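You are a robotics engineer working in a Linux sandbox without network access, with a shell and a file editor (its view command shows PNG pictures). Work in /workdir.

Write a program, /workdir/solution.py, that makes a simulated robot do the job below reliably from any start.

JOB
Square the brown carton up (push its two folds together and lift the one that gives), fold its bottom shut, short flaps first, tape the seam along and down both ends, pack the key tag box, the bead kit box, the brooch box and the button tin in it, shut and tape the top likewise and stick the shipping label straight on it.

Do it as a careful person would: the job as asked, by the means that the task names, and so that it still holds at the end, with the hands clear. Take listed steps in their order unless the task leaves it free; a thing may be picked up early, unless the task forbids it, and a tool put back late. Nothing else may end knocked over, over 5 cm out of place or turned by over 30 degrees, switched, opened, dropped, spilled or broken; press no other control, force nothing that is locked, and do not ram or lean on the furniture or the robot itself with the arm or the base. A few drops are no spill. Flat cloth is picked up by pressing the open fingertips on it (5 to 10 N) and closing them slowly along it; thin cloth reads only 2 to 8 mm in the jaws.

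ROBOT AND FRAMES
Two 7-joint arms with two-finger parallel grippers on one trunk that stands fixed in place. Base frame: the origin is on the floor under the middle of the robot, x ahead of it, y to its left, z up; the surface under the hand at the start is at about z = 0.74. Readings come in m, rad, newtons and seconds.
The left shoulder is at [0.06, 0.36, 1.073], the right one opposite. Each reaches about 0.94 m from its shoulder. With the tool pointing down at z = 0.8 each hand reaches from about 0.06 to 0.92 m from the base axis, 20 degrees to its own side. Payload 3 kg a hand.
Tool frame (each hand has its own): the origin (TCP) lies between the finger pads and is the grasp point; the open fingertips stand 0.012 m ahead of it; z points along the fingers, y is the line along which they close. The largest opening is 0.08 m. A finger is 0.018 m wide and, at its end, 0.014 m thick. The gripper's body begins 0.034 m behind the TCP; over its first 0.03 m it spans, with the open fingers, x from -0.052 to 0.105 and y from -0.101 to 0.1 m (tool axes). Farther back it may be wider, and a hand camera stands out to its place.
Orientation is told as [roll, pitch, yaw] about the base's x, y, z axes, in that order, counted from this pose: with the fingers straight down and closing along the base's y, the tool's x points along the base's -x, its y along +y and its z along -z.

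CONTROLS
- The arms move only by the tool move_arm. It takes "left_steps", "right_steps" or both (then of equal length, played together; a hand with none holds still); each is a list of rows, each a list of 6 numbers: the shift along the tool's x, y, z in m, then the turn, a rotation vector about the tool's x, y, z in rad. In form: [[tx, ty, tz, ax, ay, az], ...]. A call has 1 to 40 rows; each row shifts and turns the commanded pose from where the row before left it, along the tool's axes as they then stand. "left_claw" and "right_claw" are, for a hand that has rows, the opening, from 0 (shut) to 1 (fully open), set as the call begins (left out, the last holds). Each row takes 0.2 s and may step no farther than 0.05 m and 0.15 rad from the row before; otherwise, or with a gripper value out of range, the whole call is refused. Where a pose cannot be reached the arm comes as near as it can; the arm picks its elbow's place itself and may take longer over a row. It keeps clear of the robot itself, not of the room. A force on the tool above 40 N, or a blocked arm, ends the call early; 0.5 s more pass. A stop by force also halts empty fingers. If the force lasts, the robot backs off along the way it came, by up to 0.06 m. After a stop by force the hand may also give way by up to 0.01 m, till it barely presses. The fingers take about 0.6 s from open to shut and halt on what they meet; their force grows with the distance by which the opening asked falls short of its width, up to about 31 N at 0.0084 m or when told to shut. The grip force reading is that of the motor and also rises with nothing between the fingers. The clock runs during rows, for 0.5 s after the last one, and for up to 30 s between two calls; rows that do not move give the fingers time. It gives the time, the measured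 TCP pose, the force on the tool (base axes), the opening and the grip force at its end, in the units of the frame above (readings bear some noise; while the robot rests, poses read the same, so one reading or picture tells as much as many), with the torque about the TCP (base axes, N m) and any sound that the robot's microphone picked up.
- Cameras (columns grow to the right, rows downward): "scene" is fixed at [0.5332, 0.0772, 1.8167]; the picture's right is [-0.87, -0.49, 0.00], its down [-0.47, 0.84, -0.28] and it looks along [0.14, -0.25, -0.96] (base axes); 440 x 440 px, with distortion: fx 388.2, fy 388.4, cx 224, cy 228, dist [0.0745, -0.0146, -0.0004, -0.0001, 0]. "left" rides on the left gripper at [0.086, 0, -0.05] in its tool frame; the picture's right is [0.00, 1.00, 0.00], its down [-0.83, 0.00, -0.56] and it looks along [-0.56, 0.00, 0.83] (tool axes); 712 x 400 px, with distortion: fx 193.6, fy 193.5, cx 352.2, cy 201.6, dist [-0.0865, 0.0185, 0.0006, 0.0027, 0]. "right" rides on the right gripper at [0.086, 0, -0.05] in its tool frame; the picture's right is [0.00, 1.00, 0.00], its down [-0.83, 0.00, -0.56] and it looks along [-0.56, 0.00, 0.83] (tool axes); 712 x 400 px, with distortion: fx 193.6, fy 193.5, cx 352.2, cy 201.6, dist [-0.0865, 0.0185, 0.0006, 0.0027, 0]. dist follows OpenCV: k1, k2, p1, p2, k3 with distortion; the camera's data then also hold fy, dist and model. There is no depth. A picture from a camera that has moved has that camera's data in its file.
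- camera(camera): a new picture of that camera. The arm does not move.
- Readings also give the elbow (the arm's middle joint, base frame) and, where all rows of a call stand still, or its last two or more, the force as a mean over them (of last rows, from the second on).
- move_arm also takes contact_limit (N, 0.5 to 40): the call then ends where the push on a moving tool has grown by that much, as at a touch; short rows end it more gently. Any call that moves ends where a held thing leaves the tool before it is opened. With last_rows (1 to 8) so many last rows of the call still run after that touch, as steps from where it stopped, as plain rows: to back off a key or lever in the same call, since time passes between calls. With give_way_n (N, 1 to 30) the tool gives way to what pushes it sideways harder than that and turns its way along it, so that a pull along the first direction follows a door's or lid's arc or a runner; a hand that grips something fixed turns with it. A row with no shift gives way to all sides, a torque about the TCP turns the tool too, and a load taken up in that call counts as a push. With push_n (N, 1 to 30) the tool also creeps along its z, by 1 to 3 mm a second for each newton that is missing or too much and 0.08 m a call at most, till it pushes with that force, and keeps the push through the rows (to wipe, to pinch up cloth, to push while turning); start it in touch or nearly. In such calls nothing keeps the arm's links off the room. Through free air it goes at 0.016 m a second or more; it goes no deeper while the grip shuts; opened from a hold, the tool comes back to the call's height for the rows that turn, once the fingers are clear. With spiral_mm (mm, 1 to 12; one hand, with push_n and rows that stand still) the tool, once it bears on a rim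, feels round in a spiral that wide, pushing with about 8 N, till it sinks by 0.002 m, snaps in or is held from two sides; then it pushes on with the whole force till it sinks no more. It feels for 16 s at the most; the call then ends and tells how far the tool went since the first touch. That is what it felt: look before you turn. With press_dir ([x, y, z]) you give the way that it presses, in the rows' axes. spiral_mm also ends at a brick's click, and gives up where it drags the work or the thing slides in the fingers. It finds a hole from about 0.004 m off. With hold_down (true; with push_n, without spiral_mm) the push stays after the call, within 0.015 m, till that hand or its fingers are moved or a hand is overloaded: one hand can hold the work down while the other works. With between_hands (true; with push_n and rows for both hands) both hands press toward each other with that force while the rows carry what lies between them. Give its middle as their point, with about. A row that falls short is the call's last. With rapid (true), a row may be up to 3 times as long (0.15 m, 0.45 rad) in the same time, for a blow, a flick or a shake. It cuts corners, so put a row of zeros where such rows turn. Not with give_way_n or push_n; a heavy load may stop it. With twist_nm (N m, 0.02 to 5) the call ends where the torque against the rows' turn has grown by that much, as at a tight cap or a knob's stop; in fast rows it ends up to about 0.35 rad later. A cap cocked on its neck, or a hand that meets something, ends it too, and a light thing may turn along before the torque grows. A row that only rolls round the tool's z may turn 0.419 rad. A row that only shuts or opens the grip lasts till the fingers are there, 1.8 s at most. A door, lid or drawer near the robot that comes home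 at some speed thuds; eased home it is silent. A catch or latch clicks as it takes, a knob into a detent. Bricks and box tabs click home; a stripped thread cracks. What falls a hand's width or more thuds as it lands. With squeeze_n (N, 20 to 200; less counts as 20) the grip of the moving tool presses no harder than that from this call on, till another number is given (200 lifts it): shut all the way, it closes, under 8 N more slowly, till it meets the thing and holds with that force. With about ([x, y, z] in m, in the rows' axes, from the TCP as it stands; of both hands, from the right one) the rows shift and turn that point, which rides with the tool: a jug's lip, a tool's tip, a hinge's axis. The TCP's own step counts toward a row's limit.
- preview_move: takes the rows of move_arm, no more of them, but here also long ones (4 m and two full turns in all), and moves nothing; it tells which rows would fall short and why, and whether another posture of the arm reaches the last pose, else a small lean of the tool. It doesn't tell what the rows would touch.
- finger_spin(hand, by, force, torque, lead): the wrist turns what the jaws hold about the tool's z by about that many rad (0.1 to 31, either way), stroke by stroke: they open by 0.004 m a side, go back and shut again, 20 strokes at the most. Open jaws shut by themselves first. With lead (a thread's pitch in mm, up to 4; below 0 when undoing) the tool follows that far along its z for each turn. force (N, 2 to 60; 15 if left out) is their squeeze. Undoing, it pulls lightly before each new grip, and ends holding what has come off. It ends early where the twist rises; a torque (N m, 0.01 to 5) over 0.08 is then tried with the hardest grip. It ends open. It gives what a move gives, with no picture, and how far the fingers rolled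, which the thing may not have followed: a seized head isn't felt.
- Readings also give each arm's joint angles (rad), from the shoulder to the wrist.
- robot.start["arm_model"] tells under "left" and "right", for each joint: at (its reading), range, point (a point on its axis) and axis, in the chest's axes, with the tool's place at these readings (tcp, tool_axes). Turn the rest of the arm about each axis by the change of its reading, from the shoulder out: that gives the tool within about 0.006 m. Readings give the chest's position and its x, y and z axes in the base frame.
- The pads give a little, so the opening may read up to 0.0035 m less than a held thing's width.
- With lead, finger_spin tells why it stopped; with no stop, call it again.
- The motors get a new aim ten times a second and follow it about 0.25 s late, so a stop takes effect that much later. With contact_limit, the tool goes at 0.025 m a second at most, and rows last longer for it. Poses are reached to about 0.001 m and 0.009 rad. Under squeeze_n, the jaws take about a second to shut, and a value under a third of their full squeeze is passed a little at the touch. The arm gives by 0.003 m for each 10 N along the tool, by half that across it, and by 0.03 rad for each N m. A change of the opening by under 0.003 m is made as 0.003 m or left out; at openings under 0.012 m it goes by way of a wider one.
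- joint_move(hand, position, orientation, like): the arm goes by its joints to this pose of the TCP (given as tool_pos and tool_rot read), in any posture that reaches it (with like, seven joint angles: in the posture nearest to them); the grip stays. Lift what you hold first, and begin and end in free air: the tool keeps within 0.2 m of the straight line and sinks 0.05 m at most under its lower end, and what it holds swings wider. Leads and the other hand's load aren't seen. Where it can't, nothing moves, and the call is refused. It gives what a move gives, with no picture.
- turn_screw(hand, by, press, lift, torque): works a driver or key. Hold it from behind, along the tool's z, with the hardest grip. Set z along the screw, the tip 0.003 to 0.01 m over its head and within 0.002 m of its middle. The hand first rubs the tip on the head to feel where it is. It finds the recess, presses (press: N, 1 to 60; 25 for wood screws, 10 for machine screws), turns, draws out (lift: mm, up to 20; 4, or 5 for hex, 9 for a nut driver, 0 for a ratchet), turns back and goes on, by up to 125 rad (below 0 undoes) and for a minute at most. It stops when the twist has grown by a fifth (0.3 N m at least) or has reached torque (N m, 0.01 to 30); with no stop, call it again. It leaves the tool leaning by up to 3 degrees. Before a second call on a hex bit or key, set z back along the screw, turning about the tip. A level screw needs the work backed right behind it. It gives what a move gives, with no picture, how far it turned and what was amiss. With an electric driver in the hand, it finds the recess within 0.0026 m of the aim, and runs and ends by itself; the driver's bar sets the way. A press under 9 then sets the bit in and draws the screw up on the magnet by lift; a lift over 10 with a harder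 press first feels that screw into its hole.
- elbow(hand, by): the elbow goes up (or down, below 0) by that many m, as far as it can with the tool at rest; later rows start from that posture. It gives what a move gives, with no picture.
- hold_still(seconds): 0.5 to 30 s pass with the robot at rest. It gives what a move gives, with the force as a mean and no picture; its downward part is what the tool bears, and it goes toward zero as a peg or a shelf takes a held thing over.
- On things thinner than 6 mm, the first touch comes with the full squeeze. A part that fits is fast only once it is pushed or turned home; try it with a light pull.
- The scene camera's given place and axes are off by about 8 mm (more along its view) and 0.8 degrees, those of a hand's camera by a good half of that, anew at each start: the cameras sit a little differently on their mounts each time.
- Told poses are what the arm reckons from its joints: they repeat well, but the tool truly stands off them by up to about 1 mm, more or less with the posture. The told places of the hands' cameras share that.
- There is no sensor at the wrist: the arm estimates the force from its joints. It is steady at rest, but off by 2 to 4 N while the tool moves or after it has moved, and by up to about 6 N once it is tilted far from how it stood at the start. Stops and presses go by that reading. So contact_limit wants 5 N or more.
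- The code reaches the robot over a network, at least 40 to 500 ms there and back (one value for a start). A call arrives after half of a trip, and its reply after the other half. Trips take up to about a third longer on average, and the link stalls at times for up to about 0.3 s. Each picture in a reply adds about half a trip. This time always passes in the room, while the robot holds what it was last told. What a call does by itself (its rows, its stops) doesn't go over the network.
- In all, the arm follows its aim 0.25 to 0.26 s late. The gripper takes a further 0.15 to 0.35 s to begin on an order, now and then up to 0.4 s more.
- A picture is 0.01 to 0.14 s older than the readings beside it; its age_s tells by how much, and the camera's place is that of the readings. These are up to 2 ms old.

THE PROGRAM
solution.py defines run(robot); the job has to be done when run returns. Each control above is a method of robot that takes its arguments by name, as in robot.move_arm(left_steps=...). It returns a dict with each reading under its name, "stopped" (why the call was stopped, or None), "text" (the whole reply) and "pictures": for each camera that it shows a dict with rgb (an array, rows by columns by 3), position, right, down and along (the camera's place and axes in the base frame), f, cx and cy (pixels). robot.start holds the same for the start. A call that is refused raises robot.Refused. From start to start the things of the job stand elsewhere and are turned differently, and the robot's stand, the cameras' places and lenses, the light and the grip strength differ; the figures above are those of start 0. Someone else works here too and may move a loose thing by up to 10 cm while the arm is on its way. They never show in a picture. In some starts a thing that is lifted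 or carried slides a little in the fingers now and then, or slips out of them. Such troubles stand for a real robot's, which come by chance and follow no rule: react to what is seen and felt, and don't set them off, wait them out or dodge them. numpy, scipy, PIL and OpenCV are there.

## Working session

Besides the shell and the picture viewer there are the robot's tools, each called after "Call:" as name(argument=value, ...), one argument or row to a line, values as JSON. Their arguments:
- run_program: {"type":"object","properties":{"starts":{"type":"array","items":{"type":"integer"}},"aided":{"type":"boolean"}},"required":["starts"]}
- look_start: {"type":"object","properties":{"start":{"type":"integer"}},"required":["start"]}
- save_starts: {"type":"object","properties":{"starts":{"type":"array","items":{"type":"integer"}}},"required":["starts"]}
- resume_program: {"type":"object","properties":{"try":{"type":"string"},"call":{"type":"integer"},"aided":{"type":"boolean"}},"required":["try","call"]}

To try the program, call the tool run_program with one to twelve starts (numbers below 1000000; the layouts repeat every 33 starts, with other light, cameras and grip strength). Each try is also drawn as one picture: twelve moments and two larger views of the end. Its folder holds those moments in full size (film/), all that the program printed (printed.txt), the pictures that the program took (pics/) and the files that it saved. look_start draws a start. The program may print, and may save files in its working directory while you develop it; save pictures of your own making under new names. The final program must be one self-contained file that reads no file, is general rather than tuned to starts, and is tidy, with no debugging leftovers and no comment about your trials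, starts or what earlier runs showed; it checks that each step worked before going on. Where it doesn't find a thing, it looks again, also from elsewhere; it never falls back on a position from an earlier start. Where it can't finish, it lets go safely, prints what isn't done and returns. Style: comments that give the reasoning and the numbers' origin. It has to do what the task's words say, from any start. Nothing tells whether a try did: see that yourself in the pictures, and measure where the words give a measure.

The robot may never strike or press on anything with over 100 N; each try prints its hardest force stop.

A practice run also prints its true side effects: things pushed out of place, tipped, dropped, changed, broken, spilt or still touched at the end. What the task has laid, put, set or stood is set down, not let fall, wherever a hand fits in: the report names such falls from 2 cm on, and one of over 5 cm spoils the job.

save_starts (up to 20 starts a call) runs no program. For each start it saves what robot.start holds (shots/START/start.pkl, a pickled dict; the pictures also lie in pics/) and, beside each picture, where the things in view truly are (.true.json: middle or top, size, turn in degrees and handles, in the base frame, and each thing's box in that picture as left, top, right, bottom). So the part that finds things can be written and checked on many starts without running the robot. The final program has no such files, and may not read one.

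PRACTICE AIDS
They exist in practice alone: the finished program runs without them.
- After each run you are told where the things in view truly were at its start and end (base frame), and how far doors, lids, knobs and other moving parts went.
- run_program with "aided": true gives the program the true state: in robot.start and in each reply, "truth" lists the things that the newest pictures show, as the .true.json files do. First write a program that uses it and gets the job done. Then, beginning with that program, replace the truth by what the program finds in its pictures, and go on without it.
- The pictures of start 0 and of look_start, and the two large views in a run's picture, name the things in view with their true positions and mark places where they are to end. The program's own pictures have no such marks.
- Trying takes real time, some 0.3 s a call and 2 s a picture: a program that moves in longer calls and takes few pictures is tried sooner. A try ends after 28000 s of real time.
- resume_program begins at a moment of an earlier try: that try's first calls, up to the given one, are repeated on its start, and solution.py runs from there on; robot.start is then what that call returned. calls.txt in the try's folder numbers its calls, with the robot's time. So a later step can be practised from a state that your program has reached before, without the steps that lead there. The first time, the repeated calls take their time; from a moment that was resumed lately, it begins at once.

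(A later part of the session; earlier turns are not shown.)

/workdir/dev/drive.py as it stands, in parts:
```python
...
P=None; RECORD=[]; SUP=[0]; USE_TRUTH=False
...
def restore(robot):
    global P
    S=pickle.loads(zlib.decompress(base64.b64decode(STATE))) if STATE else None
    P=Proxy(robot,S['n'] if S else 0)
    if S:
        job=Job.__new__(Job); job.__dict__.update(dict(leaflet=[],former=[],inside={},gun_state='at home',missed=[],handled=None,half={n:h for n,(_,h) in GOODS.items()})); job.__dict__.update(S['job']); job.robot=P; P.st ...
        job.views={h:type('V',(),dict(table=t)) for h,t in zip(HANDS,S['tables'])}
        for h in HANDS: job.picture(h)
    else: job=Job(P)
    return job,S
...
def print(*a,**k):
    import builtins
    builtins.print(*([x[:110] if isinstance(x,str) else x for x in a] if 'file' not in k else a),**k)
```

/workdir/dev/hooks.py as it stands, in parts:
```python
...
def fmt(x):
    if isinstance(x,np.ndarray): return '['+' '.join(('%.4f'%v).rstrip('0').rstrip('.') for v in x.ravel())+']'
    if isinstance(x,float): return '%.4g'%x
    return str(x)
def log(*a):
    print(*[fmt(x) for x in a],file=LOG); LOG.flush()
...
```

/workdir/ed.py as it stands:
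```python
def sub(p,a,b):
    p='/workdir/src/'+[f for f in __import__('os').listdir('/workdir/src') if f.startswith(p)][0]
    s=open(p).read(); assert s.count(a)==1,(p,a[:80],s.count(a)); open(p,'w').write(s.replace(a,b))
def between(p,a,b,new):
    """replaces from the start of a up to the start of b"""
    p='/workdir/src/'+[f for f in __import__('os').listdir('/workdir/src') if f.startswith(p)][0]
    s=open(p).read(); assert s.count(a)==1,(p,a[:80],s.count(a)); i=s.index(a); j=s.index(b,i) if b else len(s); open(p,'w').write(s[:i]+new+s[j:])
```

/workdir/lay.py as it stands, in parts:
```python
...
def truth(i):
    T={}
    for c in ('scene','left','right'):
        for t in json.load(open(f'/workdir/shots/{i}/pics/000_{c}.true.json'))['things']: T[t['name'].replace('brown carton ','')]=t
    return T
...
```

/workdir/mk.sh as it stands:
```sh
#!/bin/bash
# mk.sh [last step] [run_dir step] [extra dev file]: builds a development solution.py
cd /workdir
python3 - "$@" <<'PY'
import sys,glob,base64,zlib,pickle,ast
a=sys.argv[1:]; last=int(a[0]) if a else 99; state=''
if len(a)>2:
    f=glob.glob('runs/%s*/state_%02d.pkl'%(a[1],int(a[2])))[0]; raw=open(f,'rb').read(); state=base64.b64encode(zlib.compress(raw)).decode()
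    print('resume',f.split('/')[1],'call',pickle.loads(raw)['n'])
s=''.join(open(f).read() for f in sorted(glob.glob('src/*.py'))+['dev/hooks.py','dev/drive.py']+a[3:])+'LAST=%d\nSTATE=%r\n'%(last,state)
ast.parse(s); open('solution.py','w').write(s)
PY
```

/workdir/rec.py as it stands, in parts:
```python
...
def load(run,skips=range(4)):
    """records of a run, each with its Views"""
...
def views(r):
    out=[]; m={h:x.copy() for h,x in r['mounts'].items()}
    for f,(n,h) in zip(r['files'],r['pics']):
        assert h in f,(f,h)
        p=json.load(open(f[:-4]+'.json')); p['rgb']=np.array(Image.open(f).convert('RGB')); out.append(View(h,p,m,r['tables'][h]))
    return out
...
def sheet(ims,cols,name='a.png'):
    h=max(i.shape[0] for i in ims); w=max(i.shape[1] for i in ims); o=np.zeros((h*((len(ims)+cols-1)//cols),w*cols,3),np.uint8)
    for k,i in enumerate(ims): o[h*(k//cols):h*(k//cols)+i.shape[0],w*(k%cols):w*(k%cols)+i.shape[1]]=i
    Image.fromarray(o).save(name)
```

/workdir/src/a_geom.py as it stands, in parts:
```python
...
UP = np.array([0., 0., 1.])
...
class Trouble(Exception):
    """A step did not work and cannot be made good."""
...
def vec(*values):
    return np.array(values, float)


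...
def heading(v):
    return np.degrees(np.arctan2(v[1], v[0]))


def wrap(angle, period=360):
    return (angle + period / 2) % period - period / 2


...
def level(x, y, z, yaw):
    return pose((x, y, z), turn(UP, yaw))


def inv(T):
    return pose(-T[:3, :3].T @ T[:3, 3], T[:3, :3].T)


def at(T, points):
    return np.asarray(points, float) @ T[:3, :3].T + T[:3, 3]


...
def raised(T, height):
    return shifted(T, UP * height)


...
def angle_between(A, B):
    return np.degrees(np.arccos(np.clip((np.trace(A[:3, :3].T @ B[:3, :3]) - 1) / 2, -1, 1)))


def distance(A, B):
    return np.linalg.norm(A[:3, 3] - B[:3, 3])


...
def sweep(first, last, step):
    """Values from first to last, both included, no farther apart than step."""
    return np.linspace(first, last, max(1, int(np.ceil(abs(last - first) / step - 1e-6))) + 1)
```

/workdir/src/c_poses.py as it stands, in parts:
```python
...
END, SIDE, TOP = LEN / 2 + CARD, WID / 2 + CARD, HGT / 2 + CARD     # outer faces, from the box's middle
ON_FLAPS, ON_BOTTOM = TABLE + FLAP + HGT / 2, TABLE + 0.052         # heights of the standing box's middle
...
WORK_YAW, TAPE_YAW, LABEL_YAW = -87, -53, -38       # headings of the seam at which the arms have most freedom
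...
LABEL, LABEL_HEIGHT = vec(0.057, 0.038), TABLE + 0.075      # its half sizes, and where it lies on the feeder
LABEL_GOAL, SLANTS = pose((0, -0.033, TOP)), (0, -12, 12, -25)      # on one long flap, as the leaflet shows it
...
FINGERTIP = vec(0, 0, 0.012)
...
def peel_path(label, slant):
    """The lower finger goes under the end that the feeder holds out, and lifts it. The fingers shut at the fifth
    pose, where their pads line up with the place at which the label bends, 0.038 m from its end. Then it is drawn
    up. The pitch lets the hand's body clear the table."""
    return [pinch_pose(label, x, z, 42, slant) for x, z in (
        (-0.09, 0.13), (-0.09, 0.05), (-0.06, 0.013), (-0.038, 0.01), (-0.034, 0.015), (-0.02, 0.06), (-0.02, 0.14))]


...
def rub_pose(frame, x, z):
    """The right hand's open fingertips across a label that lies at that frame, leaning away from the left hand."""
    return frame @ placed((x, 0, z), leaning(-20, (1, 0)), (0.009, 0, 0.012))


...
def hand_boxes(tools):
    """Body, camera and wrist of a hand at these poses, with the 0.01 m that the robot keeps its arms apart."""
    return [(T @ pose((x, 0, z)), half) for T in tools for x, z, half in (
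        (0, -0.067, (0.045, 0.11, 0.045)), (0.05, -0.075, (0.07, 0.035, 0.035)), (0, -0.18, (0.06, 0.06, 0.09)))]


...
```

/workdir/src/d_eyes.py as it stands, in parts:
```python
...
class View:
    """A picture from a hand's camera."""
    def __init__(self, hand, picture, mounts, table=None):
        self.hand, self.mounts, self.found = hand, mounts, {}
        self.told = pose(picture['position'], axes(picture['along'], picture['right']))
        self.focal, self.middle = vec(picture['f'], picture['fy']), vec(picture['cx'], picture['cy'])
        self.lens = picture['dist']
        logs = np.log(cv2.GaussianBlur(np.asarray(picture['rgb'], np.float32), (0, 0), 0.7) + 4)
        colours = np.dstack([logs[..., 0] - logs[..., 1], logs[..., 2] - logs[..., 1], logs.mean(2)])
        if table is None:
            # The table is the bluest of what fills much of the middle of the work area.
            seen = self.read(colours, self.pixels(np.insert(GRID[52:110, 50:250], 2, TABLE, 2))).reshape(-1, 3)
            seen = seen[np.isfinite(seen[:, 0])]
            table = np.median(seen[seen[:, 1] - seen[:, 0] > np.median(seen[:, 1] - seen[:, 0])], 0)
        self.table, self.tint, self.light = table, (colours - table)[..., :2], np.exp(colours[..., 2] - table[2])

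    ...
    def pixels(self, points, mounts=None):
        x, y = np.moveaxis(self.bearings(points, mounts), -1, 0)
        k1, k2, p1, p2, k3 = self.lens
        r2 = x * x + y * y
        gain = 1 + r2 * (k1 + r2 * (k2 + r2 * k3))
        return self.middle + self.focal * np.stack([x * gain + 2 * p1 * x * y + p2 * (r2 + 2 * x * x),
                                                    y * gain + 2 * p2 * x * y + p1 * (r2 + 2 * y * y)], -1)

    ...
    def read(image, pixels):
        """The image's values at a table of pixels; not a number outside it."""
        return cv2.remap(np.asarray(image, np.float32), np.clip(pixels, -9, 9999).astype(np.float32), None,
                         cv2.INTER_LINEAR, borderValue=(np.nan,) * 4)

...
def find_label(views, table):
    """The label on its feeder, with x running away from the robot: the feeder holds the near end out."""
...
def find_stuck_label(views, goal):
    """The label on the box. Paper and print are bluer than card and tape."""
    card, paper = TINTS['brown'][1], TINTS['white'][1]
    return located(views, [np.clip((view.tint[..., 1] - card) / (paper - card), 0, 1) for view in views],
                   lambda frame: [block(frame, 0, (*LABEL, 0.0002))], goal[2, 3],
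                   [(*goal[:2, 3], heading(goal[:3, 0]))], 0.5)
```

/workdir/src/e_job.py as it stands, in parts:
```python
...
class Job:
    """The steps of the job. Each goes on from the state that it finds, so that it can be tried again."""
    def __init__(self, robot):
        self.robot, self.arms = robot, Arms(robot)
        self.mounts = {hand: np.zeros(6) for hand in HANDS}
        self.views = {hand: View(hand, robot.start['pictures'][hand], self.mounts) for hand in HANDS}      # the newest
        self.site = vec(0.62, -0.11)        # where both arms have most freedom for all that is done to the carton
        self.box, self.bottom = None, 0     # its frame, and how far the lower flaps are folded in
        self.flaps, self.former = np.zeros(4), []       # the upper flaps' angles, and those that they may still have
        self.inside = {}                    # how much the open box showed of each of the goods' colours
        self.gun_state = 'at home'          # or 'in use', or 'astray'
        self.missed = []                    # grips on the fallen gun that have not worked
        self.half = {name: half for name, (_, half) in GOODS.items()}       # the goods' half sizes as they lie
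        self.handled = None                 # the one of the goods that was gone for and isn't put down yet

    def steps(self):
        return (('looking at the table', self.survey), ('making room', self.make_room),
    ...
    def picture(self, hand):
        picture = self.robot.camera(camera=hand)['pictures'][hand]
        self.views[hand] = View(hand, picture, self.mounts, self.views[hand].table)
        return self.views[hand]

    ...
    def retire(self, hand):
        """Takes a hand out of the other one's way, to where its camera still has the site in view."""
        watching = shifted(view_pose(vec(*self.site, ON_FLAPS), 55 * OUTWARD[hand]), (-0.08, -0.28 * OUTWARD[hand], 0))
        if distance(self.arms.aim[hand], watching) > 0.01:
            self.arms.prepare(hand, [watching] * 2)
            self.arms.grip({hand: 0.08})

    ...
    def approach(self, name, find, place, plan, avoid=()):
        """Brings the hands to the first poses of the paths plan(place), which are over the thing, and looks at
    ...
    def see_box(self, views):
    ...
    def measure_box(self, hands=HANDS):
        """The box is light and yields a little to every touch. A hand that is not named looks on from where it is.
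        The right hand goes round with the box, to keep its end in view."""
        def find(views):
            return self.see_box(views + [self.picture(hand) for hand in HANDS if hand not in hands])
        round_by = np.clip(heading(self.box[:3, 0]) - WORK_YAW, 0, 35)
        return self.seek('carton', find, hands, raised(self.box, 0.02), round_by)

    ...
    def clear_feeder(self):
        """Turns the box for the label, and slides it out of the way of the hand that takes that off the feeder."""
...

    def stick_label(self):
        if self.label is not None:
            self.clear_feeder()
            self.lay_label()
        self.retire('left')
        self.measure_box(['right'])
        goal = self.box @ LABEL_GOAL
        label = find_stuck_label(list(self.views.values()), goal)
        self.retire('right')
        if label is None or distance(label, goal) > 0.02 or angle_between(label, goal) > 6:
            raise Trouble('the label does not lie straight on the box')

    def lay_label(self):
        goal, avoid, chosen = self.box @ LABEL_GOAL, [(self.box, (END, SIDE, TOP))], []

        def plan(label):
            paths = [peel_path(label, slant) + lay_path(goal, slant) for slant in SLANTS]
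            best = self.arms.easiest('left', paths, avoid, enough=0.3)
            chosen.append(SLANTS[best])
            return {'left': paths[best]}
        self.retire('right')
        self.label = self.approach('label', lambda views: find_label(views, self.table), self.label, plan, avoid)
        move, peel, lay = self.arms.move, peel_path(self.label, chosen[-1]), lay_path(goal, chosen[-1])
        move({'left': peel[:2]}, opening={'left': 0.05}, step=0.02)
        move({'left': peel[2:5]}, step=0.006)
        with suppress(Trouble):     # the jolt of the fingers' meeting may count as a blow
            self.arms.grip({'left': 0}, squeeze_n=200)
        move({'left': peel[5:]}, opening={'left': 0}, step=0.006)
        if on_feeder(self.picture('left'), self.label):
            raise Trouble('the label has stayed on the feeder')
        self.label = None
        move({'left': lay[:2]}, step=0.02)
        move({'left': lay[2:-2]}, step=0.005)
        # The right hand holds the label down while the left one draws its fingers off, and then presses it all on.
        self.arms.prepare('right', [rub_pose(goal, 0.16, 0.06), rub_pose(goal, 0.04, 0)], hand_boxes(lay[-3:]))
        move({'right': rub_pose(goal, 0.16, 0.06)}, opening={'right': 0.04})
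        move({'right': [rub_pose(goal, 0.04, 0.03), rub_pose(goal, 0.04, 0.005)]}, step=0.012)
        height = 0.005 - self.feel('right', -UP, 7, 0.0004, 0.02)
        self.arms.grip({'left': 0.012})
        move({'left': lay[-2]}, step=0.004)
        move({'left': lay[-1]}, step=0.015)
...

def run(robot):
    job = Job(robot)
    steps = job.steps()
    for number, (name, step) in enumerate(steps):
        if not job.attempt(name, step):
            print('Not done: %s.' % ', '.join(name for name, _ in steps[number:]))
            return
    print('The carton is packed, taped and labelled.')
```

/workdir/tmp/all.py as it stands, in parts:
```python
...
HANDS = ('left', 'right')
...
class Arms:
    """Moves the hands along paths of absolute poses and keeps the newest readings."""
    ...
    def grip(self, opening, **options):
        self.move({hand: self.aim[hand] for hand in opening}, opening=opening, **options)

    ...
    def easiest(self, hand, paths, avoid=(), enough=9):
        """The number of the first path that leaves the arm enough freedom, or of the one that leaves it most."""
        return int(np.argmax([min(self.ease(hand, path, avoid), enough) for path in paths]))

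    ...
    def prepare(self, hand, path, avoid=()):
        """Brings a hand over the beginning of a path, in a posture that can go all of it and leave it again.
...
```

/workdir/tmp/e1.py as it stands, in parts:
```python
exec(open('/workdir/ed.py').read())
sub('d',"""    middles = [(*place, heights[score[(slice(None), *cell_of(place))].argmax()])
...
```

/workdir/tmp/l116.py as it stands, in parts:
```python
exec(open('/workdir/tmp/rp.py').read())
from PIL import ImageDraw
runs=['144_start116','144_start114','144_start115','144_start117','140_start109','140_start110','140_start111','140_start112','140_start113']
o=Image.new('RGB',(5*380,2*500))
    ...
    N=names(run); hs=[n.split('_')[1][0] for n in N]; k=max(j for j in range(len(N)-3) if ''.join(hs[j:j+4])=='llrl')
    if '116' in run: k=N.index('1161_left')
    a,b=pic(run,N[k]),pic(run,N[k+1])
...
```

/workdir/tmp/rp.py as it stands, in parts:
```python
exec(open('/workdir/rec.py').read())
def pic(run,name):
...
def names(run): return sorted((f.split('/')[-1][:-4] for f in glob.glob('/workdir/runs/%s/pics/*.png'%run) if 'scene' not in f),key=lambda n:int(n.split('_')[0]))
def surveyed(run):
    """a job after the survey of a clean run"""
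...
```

```bash
cd /workdir; cat > tmp/mk116.py <<'EOF'
exec(open('/workdir/tmp/rp.py').read())
run='144_start116'; job=surveyed(run); S=pickle.load(open('/workdir/runs/141_start112/state_10.pkl','rb'))
d={k:v for k,v in job.__dict__.items() if k not in('views','arms','view','look')}
N=names(run); k=N.index('1161_left'); print(N[k-6:k+6])
job.box=level(0.59,-0.15,ON_BOTTOM,LABEL_YAW); job.flaps=vec(90,90,90,90); job.former=[]; job.bottom=90
V=[job.view(n) for n in N[k-2:k]]; print(job.see_box(V)[:3,3],heading(job.box[:3,0]),job.flaps)
print(job.label[:3,3],heading(job.label[:3,0]))
d.update(flat=None,site=job.box[:2,3].round(2),box=job.box,bottom=90,flaps=job.flaps,former=[],gun_state='at home',goods={})
S.update(job=d,tables=[job.views[h].table for h in HANDS],n=1086,now=None,aim=None); pickle.dump(S,open('/workdir/runs/%s/state_10.pkl'%run,'wb'))
for n in ('1161_left',N[k+1],N[k+2],N[k+3]):
    p=pic(run,n); print(n,np.round(p['position'],3),np.round(p['along'],2),np.round(p['right'],2))
EOF
python3 tmp/mk116.py; cat runs/144_start116/pics/1161_left.json | head -c 1200; ls runs/144_start116/film
```

```text
['1135_right', '1136_left', '1140_left', '1141_right', '1154_left', '1155_right', '1161_left', '1166_left', '1189_right', '1190_left', '1197_left', '1198_right']
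[ 0.583 -0.139  0.792] -39.13923248254551 [87.269 93.043 92.168 92.431]
[0.658 0.158 0.815] 26.909587615200365
1161_left [0.494 0.155 0.998] [ 0.78 -0.03 -0.62] [0.6  0.3  0.74]
1166_left [0.557 0.188 1.007] [ 0.79 -0.02 -0.62] [0.59 0.3  0.74]
1189_right [ 0.582 -0.42   1.126] [ 0.    0.81 -0.58] [-1.  0. -0.]
1190_left [0.34  0.371 1.178] [ 0.47 -0.66 -0.59] [0.82 0.57 0.  ]
{"position": [0.4942, 0.1551, 0.9981], "right": [0.5966, 0.3003, 0.7442], "down": [0.1671, -0.9535, 0.2507], "along": [0.785, -0.0251, -0.6191], "f": 193.6, "cx": 352.2, "cy": 201.6, "fy": 193.5, "dist": [-0.0865, 0.0185, 0.0006, 0.0027, 0], "model": "radial", "age_s": 0.028}00_0s.png
01_68s.png
02_139s.png
03_237s.png
04_373s.png
05_575s.png
06_887s.png
07_1098s.png
08_1362s.png
09_1686s.png
10_2193s.png
11_2664s.png
```

```bash
cd /workdir; python3 - <<'EOF'
s=open('dev/drive.py').read()
s=s.replace("P.start=S['now']; job.arms=Arms(P); job.arms.aim=S['aim'];","P.start=S['now'] or robot.start; job.arms=Arms(P); job.arms.aim=S['aim'] or job.arms.aim;")
open('dev/drive.py','w').write(s)
EOF
cat > dev/lab2.py <<'EOF'
_mv=Arms.move; ON=[0]; GOAL=[None]
def lab(tag):
    out=''
    for c in ('left','right'):
        P.camera(camera=c)
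        if 'shipping label' in P.fresh:
            t=P.truth['shipping label']; out='%s yaw %.1f tilt %s'%(fmt(np.round(1000*at(inv(GOAL[0]),t['centre']),1)),wrap(t['yaw']+90-heading(GOAL[0][:3,0])),t['tilt'])
    log('   LABEL#%d'%P.n,tag,out)
def mv(self,paths,*a,**k):
    r=_mv(self,paths,*a,**k)
    if ON[0] and ON[0]<16 and self.aim['left'][2,3]<1.05:
        ON[0]+=1; lab(' '.join('%s %s'%(h,fmt(np.round(1000*at(inv(GOAL[0]),at(self.aim[h],FINGERTIP)),1))) for h in paths))
    return r
Arms.move=mv
_of=on_feeder
def on_feeder(*a):
    ON[0]=1; return _of(*a)
_lp=lay_path
def lay_path(goal,slant):
    if not ON[0]: log('slant',slant)
    GOAL[0]=goal; return _lp(goal,slant)
GIVE_UP=1
EOF
./mk.sh 10 144_start116 10 dev/lab2.py
```

```text
resume 144_start116 call 1086
```

Call:
resume_program(
  try="144_start116",
  call=1086,
  aided=true,
)

```text
start 116: the program ran to its end; ended at 2598 s after 60 calls; force stops 0; side effects: none; picture: runs/145_start116/film.png
truly, at the start (base frame, m): brown carton middle [0.719, -0.185, 0.742], turned -95.0 degrees; key tag box middle [0.54, -0.035, 0.754], turned 29.0 degrees; brown carton inside top [0.674, -0.181, 0.818], turned -95.0 degrees; bead kit box middle [0.464, 0.138, 0.757], turned 68.0 degrees; brooch box middle [0.554, 0.152, 0.756], turned 80.0 degrees; button tin middle [0.684, 0.034, 0.754], turned -147.0 degrees; shipping label middle [0.657, 0.158, 0.815], turned -63.0 degrees; brown carton front bottom flap middle [0.63, -0.177, 0.742], turned to 0.0 degrees (shut 90.0, open 0.0); brown carton left bottom flap middle [0.637, -0.143, 0.748], turned to 0.0 degrees (shut 90.0, open 0.0); brown carton back bottom flap middle [0.617, -0.327, 0.751], turned to 0.0 degrees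 (shut 90.0, open 0.0); label feeder middle [0.68, 0.17, 0.777], turned -63.0 degrees; brown carton right bottom flap middle [0.618, -0.362, 0.744], turned to -0.0 degrees (shut 90.0, open 0.0); brown carton left wall middle [0.722, -0.15, 0.748], turned to 2.0 degrees (shut 90.0, open 0.0); brown carton back wall middle [0.705, -0.335, 0.751], turned to 178.0 degrees (shut 90.0, open 0.0); brown carton right wall middle [0.702, -0.37, 0.744], turned to 2.0 degrees (shut 90.0, open 0.0); brown carton left top flap middle [0.807, -0.158, 0.748], turned to 0.0 degrees (shut 90.0, open 0.0)
truly, at the end (base frame, m): brown carton middle [0.625, -0.078, 0.792], turned -39.0 degrees; shipping label middle [0.554, -0.16, 0.845], turned -129.0 degrees
truly, parts that move: brown carton front bottom flap turns from 90 (shut) to 0 (open) degrees: 0 at the start, 0 to 90.3 on the way, 90 at the end; brown carton left bottom flap turns from 90 (shut) to 0 (open) degrees: 0 at the start, 0 to 149 on the way, 89.7 at the end; brown carton back bottom flap turns from 90 (shut) to 0 (open) degrees: 0 at the start, -1.3 to 90.3 on the way, 90 at the end; brown carton right bottom flap turns from 90 (shut) to 0 (open) degrees: -0 at the start, -0 to 148.5 on the way, 89.7 at the end; brown carton left wall turns from 90 (shut) to 0 (open) degrees: 2 at the start, 2 to 135 on the way, 89.5 at the end; brown carton back wall turns from 90 (shut) to 0 (open) degrees: 178 at the start, 45 to 178 on the way, 90.5 at the end; brown carton right wall turns from 90 (shut) to 0 (open) degrees: 2 at the start, 2 to 135 on the way, 89.5 at the end; brown carton left top flap turns from 90 (shut) to 0 (open) degrees: 0 at the start, -0.3 to 146.1 on the way, 89.9 at the end
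```

```bash
cd /workdir; cat runs/145_start116/log.txt | cut -c1-200 | sed 's/ q\[[^]]*\]//g'
```

```text
STEP 10 labelling call 1088 t2505 site [0.58 -0.14]
#1089 t2507  R [0.58 -0.323 1.108] F[0.4 0.9 0.2] w0.0800 >> hardest press of base, trunk or arm so far: 45 N
#1090 t2513 joint_move R [0.395 -0.57 1.16] F[0.2 0.3 0.9] w0.0800 >> hardest press of base, trunk or arm so far: 45 N
#1091 t2514  R [0.395 -0.57 1.16] F[0.2 0.2 0.8] w0.0800 >> hardest press of base, trunk or arm so far: 45 N
slant 0
slant -12
slant 12
slant -25
#1092 t2516  L [0.571 0.111 1.1] F[-0.3 -2.5 -0.9] w0.0800 >> hardest press of base, trunk or arm so far: 45 N
#1093 t2518  L [0.571 0.111 0.952] F[1.3 -0.2 1.1] w0.0800 >> hardest press of base, trunk or arm so far: 45 N
  SEE#1094 label at [0.658 0.16 27.099] e 0.7 2.0 0.1 s0.94
slant 12
#1095 t2520  L [0.571 0.112 0.872] F[1.8 0 0.2] w0.0502 >> hardest press of base, trunk or arm so far: 45 N
#1096 t2524  L [0.621 0.137 0.838] F[0.9 -2.8 -0.3] w0.0501 >> hardest press of base, trunk or arm so far: 45 N
#1097 t2526  L [0.622 0.138 0.837] F[1.8 1 -1] w0.0004 >> hardest press of base, trunk or arm so far: 45 N
#1098 t2531  L [0.634 0.146 0.962] F[-0.2 -0.6 -1.5] w0.0004 >> hardest press of base, trunk or arm so far: 45 N
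  CHECK#1099 on_feeder False 0.47
#1100 t2536  L [0.55 -0.158 0.937] F[1.2 -0.7 -1] w0.0004 >> hardest press of base, trunk or arm so far: 45 N
   LABEL#1102 left [-4.7 -0 83.5] [14 -2.6 56] yaw 0.1 tilt 52
#1103 t2540  L [0.528 -0.139 0.873] F[-0.4 -0.7 2] w0.0004 >> hardest press of base, trunk or arm so far: 45 N
   LABEL#1105 left [-36 0 19] [-0.9 -1.8 18] yaw 0.1 tilt 9
#1106 t2545  R [0.65 -0.265 1.1] F[0.3 0 1] w0.0800 >> hardest press of base, trunk or arm so far: 45 N
   LABEL#1108 right [128 -22.5 242.7] [-0.9 -1.8 18] yaw 0.1 tilt 9
#1109 t2547  R [0.682 -0.262 0.92] F[2.4 0.2 1.1] w0.0400 >> hardest press of base, trunk or arm so far: 45 N
   LABEL#1111 right [151.5 -0 63.1] [-0.2 -2.5 18] yaw 0.1 tilt 9
#1112 t2552  R [0.59 -0.187 0.865] F[3.2 -0.6 0.9] w0.0400 >> hardest press of base, trunk or arm so far: 45 N
   LABEL#1114 right [31.5 -0 8.1] [-1.6 -2.4 19] yaw 0.1 tilt 13
#1115 t2553  R [0.589 -0.187 0.865] F[5.5 -1.4 1.2] w0.0400 >> hardest press of base, trunk or arm so far: 45 N
   LABEL#1117 right [31.5 -0 8.1] [-1.6 -2.4 19] yaw 0.1 tilt 14
#1118 t2556  R [0.59 -0.187 0.862] F[2.9 -0.6 0.7] w0.0400 >> hardest press of base, trunk or arm so far: 45 N
   LABEL#1120 right [31.5 -0 5.3] [-1.6 -2.4 19] yaw 0.1 tilt 13
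#1121 t2558  R [0.589 -0.187 0.859] F[1 -0.2 3.1] w0.0400 >> hardest press of base, trunk or arm so far: 45 N
   LABEL#1123 right [31.5 -0 2.3] [-0.9 -1.8 19] yaw 0.1 tilt 13
#1124 t2560  R [0.589 -0.187 0.859] F[-0.4 -0.5 7.4] w0.0400 >> hardest press of base, trunk or arm so far: 45 N
   LABEL#1126 right [31.5 -0 0.2] [-0.9 -1.8 19] yaw 0.1 tilt 13
#1127 t2561  L [0.528 -0.139 0.874] F[-0.6 1.9 -1.2] w0.0123 >> hardest press of base, trunk or arm so far: 45 N
   LABEL#1129 left [-36 0 19] [-3.7 -1.5 17] yaw 0.1 tilt 15
#1130 t2565  L [0.502 -0.118 0.875] F[0.8 -0.2 -0.5] w0.0123 >> hardest press of base, trunk or arm so far: 45 N
   LABEL#1132 left [-70 0 20] [-8.7 -1.7 -0] yaw 0.1 tilt 2
#1133 t2568  L [0.44 -0.066 0.953] F[0.1 -0.4 -2.7] w0.0123 >> hardest press of base, trunk or arm so far: 45 N
   LABEL#1135 left [-150 0 100] [-9.4 -2.3 -1] yaw 0.1 tilt 0
#1136 t2570  L [0.439 -0.066 1.099] F[-0.8 0.2 -3] w0.0123 >> hardest press of base, trunk or arm so far: 45 N
#1137 t2575 joint_move L [0.395 0.29 1.16] F[-0.4 2.1 1.3] w0.0123 >> hardest press of base, trunk or arm so far: 45 N
#1138 t2577  L [0.395 0.29 1.16] F[-0.3 2.2 1.2] w0.0800 >> hardest press of base, trunk or arm so far: 45 N
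#1139 t2586  R [0.535 -0.142 0.859] F[-0.9 0 6.5] w0.0400 >> hardest press of base, trunk or arm so far: 45 N
#1140 t2589  R [0.521 -0.131 0.872] F[0.6 0.4 1.1] w0.0400 >> hardest press of base, trunk or arm so far: 45 N
#1141 t2593  R [0.584 -0.322 1.107] F[0.7 0.5 0.1] w0.0400 >> hardest press of base, trunk or arm so far: 45 N
#1142 t2594  R [0.583 -0.322 1.107] F[0.3 0.2 0.6] w0.0800 >> hardest press of base, trunk or arm so far: 45 N
  SEE#1144 box at [0.578 -0.14 -39.137] skew -2 flaps [86 91 90 92] e 0.1 -1.1 -1.5 s0.75 true z0.792 [90 90 90 90] walls [90 90]
  CHECK#1144 find_stuck_label off [-0.005 -0] 0.4 s0.70
#1145 t2597  R [0.396 -0.571 1.16] F[0.3 2.8 0.3] w0.0800 >> hardest press of base, trunk or arm so far: 45 N
#1146 t2598  R [0.395 -0.571 1.16] F[0.3 2.5 0.7] w0.0800 >> hardest press of base, trunk or arm so far: 45 N
DONE t2598
```

```bash
cd /workdir; ls runs/145_start116/pics | grep png | tail -32; cat > tmp/v145.py <<'EOF'
exec(open('/workdir/tmp/rp.py').read())
from PIL import ImageDraw
run='145_start116'; N=names(run); print(N[-26:])
goal=level(0.583,-0.139,0.792,-39.1)@LABEL_GOAL
m={h:np.zeros(6) for h in HANDS}
sel=[n for n in N if 1100<int(n.split('_')[0])][:]
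ims=[]
for n in N[-24:-2]:
    p=pic(run,n); v=View(n.split('_')[1],p,m,np.zeros(3)); c=v.pixels(goal[:3,3]).astype(int)
    if 'left' in n: r=80
    else: r=110
    c=np.clip(c,(r,r),(712-r,400-r))
    im=Image.fromarray(p['rgb']).crop((c[0]-r,c[1]-r,c[0]+r,c[1]+r)).resize((330,330),Image.LANCZOS); ImageDraw.Draw(im).text((4,4),n,fill=(255,255,0)); ims.append(np.array(im))
sheet(ims,6,'/workdir/tmp/o.png')
EOF
python3 tmp/v145.py
```

```text
1156_right.png
1157_left.png
1158_right.png
1164_left.png
1169_left.png
1171_left.png
1172_right.png
1174_left.png
1175_right.png
1177_left.png
1178_right.png
1180_left.png
1181_right.png
1183_left.png
1184_right.png
1186_left.png
1187_right.png
1189_left.png
1190_right.png
1192_left.png
1193_right.png
1196_left.png
1197_right.png
1199_left.png
1200_right.png
1202_left.png
1203_right.png
1205_left.png
1206_right.png
1214_right.png
1215_left.png
['1171_left', '1172_right', '1174_left', '1175_right', '1177_left', '1178_right', '1180_left', '1181_right', '1183_left', '1184_right', '1186_left', '1187_right', '1189_left', '1190_right', '1192_left', '1193_right', '1196_left', '1197_right', '1199_left', '1200_right', '1202_left', '1203_right', '1205_left', '1206_right', '1214_right', '1215_left']
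```

View /workdir/tmp/o.png

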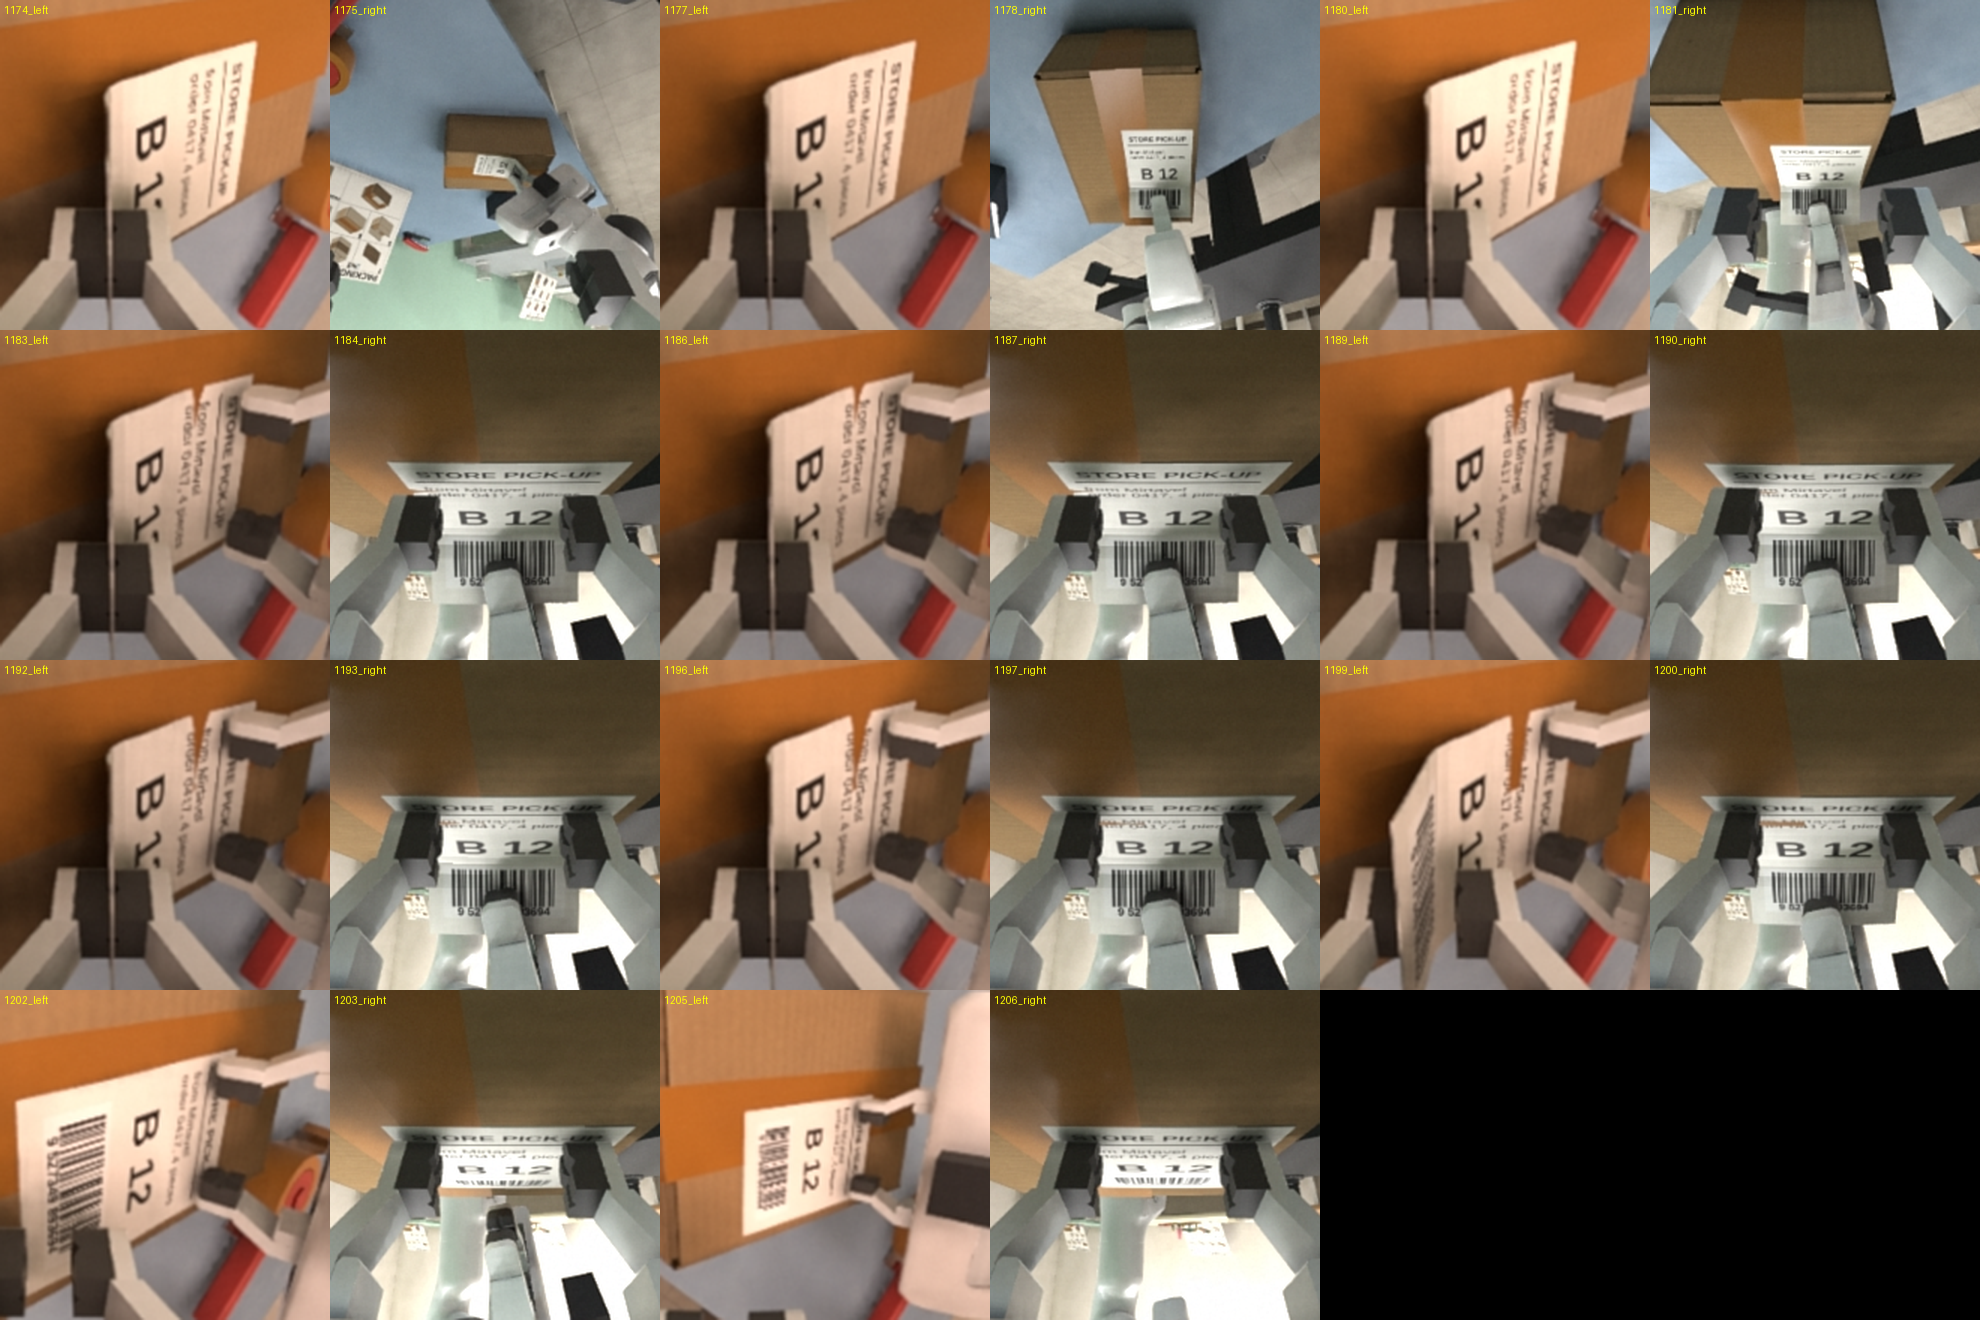

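```bash
cd /workdir; cat > dev/lab3.py <<'EOF'
_pic=Job.picture; SKIP=[2]
def _p(self,hand):
    if SKIP[0]:
        SKIP[0]-=1; return
    return _pic(self,hand)
Job.picture=_p
GIVE_UP=1
EOF
./mk.sh 10 144_start116 10 dev/lab3.py
```

```text
resume 144_start116 call 1086
```

Call:
resume_program(
  try="144_start116",
  call=1086,
  aided=true,
)

```text
start 116: the program ran to its end; ended at 2593 s after 35 calls; force stops 0; side effects: none; picture: runs/146_start116/film.png
truly, at the start (base frame, m): brown carton middle [0.719, -0.185, 0.742], turned -95.0 degrees; key tag box middle [0.54, -0.035, 0.754], turned 29.0 degrees; brown carton inside top [0.674, -0.181, 0.818], turned -95.0 degrees; bead kit box middle [0.464, 0.138, 0.757], turned 68.0 degrees; brooch box middle [0.554, 0.152, 0.756], turned 80.0 degrees; button tin middle [0.684, 0.034, 0.754], turned -147.0 degrees; shipping label middle [0.657, 0.158, 0.815], turned -63.0 degrees; brown carton front bottom flap middle [0.63, -0.177, 0.742], turned to 0.0 degrees (shut 90.0, open 0.0); brown carton left bottom flap middle [0.637, -0.143, 0.748], turned to 0.0 degrees (shut 90.0, open 0.0); brown carton back bottom flap middle [0.617, -0.327, 0.751], turned to 0.0 degrees (shut 90.0, open 0.0); label feeder middle [0.68, 0.17, 0.777], turned -63.0 degrees; brown carton right bottom flap middle [0.618, -0.362, 0.744], turned to -0.0 degrees (shut 90.0, open 0.0); brown carton left wall middle [0.722, -0.15, 0.748], turned to 2.0 degrees (shut 90.0, open 0.0); brown carton back wall middle [0.705, -0.335, 0.751], turned to 178.0 degrees (shut 90.0, open 0.0); brown carton right wall middle [0.702, -0.37, 0.744], turned to 2.0 degrees (shut 90.0, open 0.0); brown carton left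 top flap middle [0.807, -0.158, 0.748], turned to 0.0 degrees (shut 90.0, open 0.0)
truly, at the end (base frame, m): brown carton middle [0.627, -0.078, 0.792], turned -39.0 degrees; shipping label middle [0.563, -0.164, 0.845], turned -128.0 degrees
truly, parts that move: brown carton front bottom flap turns from 90 (shut) to 0 (open) degrees: 0 at the start, 0 to 0 on the way, 0 at the end; brown carton left bottom flap turns from 90 (shut) to 0 (open) degrees: 0 at the start, 0 to 89.7 on the way, 89.7 at the end; brown carton back bottom flap turns from 90 (shut) to 0 (open) degrees: 0 at the start, 0 to 0 on the way, 0 at the end; brown carton right bottom flap turns from 90 (shut) to 0 (open) degrees: -0 at the start, -0 to -0 on the way, -0 at the end; brown carton left wall turns from 90 (shut) to 0 (open) degrees: 2 at the start, 2 to 89.5 on the way, 89.5 at the end; brown carton back wall turns from 90 (shut) to 0 (open) degrees: 178 at the start, 90.5 to 178 on the way, 90.5 at the end; brown carton right wall turns from 90 (shut) to 0 (open) degrees: 2 at the start, 2 to 89.5 on the way, 89.5 at the end; brown carton left top flap turns from 90 (shut) to 0 (open) degrees: 0 at the start, 0 to 90 on the way, 89.9 at the end
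```

```bash
cd /workdir; cat runs/146_start116/log.txt | sed 's/ q\[[^]]*\]//g; s/>> hardest.*//'| cut -c1-200 
```

```text
STEP 10 labelling call 1086 t2505 site [0.58 -0.14]
#1087 t2507  R [0.581 -0.323 1.108] F[0.5 0.9 0.3] w0.0800 
#1088 t2512 joint_move R [0.395 -0.57 1.16] F[0.6 1.2 1.6] w0.0800 
#1089 t2513  R [0.395 -0.57 1.16] F[0.6 1.2 1.4] w0.0800 
#1090 t2516  L [0.572 0.112 1.1] F[1.1 -0.2 -0.9] w0.0800 
#1091 t2518  L [0.572 0.111 0.952] F[0.6 -0.3 -0.2] w0.0800 
  SEE#1092 label at [0.658 0.16 27.112] e 0.7 1.8 0.1 s0.94
#1093 t2520  L [0.571 0.112 0.872] F[0.7 1.6 -0.9] w0.0501 
#1094 t2524  L [0.621 0.138 0.837] F[-2 -1.9 -2.4] w0.0502 
#1095 t2525  L [0.624 0.139 0.84] F[4.3 3.2 6.5] w0.0003 
#1096 t2530  L [0.634 0.145 0.962] F[0.3 -1.2 -0.4] w0.0003 
  CHECK#1097 on_feeder False 0.39
#1098 t2535  L [0.551 -0.158 0.937] F[-0.4 1.1 1.2] w0.0003 
#1099 t2539  L [0.53 -0.139 0.877] F[1.3 1.5 8.2] w0.0003 
#1100 t2543  R [0.65 -0.264 1.1] F[1.6 -0.6 -0.1] w0.0800 
#1101 t2545  R [0.682 -0.262 0.92] F[0.8 0.9 1.3] w0.0400 
#1102 t2548  R [0.589 -0.187 0.865] F[2.6 -0.1 -0.1] w0.0400 
#1103 t2550  R [0.589 -0.187 0.866] F[2.5 0.4 -0.3] w0.0400 
#1104 t2551  R [0.589 -0.187 0.862] F[2.1 0.8 1.2] w0.0400 
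#1105 t2552  R [0.589 -0.187 0.86] F[2.4 -0.2 0.8] w0.0400 
#1106 t2554  R [0.589 -0.187 0.859] F[0.8 -0.3 4.5] w0.0400 
#1107 t2555  R [0.589 -0.187 0.859] F[0.7 -0.4 5.3] w0.0400 
#1108 t2556  L [0.527 -0.14 0.878] F[-0.5 -0.5 0.8] w0.0122 
#1109 t2559  L [0.502 -0.117 0.875] F[0.9 -0.7 -0.1] w0.0122 
#1110 t2561  L [0.44 -0.066 0.954] F[0.6 -0.8 -1.5] w0.0122 
#1111 t2563  L [0.439 -0.067 1.099] F[-0.6 0.2 -2.4] w0.0122 
#1112 t2568 joint_move L [0.395 0.29 1.16] F[1.1 0.9 0.4] w0.0122 
#1113 t2570  L [0.395 0.29 1.16] F[0.3 1.3 -0.6] w0.0800 
#1114 t2578  R [0.535 -0.142 0.859] F[1.1 -0.2 5.8] w0.0402 
#1115 t2582  R [0.522 -0.132 0.872] F[1.1 0.8 0.6] w0.0400 
#1116 t2586  R [0.583 -0.322 1.107] F[2 1.8 1.1] w0.0400 
#1117 t2587  R [0.583 -0.322 1.107] F[2 1.6 1] w0.0800 
  SEE#1119 box at [0.579 -0.139 -38.861] skew -2 flaps [86 91 91 92] e -0.1 -0.5 -1.3 s0.77 true z0.792 [90 90 90 90] walls [90 90 90]
  CHECK#1119 find_stuck_label off [0.004 0.001] 0.5 s0.70
#1120 t2591  R [0.397 -0.57 1.16] F[0.1 1 1.1] w0.0800 
#1121 t2593  R [0.395 -0.57 1.16] F[0.5 0.6 0.6] w0.0800 
DONE t2593
```

```bash
cd /workdir; cat > tmp/e2.py <<'EOF'
exec(open('/workdir/ed.py').read())
between('e',"    def stick_label(self):","def run(robot):",'''    def stick_label(self):
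        if self.label is not None:
            self.clear_feeder()
            self.peel_label()
        elif self.slant is not None:
            # It has stayed glued to the lower finger, where it was pinched, and can be laid once more from there.
            self.retire('right')
            self.arms.prepare('left', lay_path(self.box @ LABEL_GOAL, self.slant), [(self.box, (END, SIDE, TOP))])
            self.pinch_label()
        if self.slant is not None:
            self.lay_label()
        self.retire('left')
        self.measure_box(['right'])
        goal = self.box @ LABEL_GOAL
        label = find_stuck_label(list(self.views.values()), goal)
        self.retire('right')
        if label is None:
            raise Trouble('the label is not on the box')
        self.slant = None
        if distance(label, goal) > 0.02 or angle_between(label, goal) > 6:
            raise Trouble('the label does not lie straight on the box')

    def pinch_label(self):
        with suppress(Trouble):     # the jolt of the fingers' meeting may count as a blow
            self.arms.grip({'left': 0}, squeeze_n=200)

    def peel_label(self):
        goal, avoid = self.box @ LABEL_GOAL, [(self.box, (END, SIDE, TOP))]

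        def plan(label):
            paths = [peel_path(label, slant) + lay_path(goal, slant) for slant in SLANTS]
            best = self.arms.easiest('left', paths, avoid, enough=0.3)
            self.slant = SLANTS[best]
            return {'left': paths[best]}
        self.retire('right')
        self.label = self.approach('label', lambda views: find_label(views, self.table), self.label, plan, avoid)
        move, peel = self.arms.move, peel_path(self.label, self.slant)
        move({'left': peel[:2]}, opening={'left': 0.05}, step=0.02)
        move({'left': peel[2:5]}, step=0.006)
        self.pinch_label()
        move({'left': peel[5:]}, opening={'left': 0}, step=0.006)
        if on_feeder(self.picture('left'), self.label):
            raise Trouble('the label has stayed on the feeder')
        self.label = None

    def lay_label(self):
        goal = self.box @ LABEL_GOAL
        move, lay = self.arms.move, lay_path(goal, self.slant)
        move({'left': lay[:2]}, opening={'left': 0}, step=0.02)
        move({'left': lay[2:-2]}, step=0.005)
        # The right hand holds the label down while the left one draws its fingers off, and then presses it all on.
        # Its force may be read 4 N too high, and 14 N still leave the glue more than it needs.
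        self.arms.prepare('right', [rub_pose(goal, 0.16, 0.06), rub_pose(goal, 0.04, 0)], hand_boxes(lay[-3:]))
        move({'right': rub_pose(goal, 0.16, 0.06)}, opening={'right': 0.04})
        move({'right': [rub_pose(goal, 0.04, 0.03), rub_pose(goal, 0.04, 0.005)]}, step=0.012)
        height = 0.005 - self.feel('right', -UP, 14, 0.0004, 0.022)
        self.arms.grip({'left': 0.012}, dwell=5)
        move({'left': lay[-2]}, step=0.003)
        move({'left': lay[-1]}, step=0.015)
        self.retire('left')
        presses = [rub_pose(goal, x, z) for x in sweep(0.02, -0.048, 0.018) for z in (0.012, height, height, 0.012)]
        move({'right': [rub_pose(goal, 0.04, 0.012)] + presses}, step=0.006)


''')
sub('e',"""        self.handled = None                 # the one of the goods that was gone for and isn't put down yet
""","""        self.handled = None                 # the one of the goods that was gone for and isn't put down yet
        self.slant = None                   # of the fingers on the label, till that is seen on the box
""")
EOF
python3 tmp/e2.py; cat ed.py; grep -n "def run" -B6 -A3 src/e_job.py
cat > dev/lab4.py <<'EOF'
_feel=Job.feel; FIRST=[1]
def feel(self,hand,direction,force,give,reach):
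    if FIRST[0]:
        FIRST[0]=0; self.arms.move({hand:raised(self.arms.aim[hand],0.01)}); return -0.01
    return _feel(self,hand,direction,force,give,reach)
Job.feel=feel; Job.slant=None
EOF
./mk.sh 10 144_start116 10 dev/lab4.py
```

```text
def sub(p,a,b):
    p='/workdir/src/'+[f for f in __import__('os').listdir('/workdir/src') if f.startswith(p)][0]
    s=open(p).read(); assert s.count(a)==1,(p,a[:80],s.count(a)); open(p,'w').write(s.replace(a,b))
def between(p,a,b,new):
    """replaces from the start of a up to the start of b"""
    p='/workdir/src/'+[f for f in __import__('os').listdir('/workdir/src') if f.startswith(p)][0]
    s=open(p).read(); assert s.count(a)==1,(p,a[:80],s.count(a)); i=s.index(a); j=s.index(b,i) if b else len(s); open(p,'w').write(s[:i]+new+s[j:])
705-        self.gun_state = state
706-        self.arms.grip({'right': 0}, squeeze_n=200)
707-        if not self.arms.holds('right'):
708-            raise Trouble('the tape gun is not in the hand')
709-        self.arms.move({'right': raised(tool, 0.03)}, step=0.01)
710-
711:    def run_tape(self):
712-        way, along, arms = [gun @ GUN_GRIP for gun in tape_way(self.box)], self.box[:3, 0], self.arms
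713-        # The tape's end holds from about 6 N on, and then the tape is heard coming off the roll on the way up.
714-        for force in (9, 11, 14):
--
962-        move({'left': lay[-1]}, step=0.015)
963-        self.retire('left')
964-        presses = [rub_pose(goal, x, z) for x in sweep(0.02, -0.048, 0.018) for z in (0.012, height, height, 0.012)]
965-        move({'right': [rub_pose(goal, 0.04, 0.012)] + presses}, step=0.006)
966-
967-
968:def run(robot):
969-    job = Job(robot)
970-    steps = job.steps()
971-    for number, (name, step) in enumerate(steps):
resume 144_start116 call 1086
```

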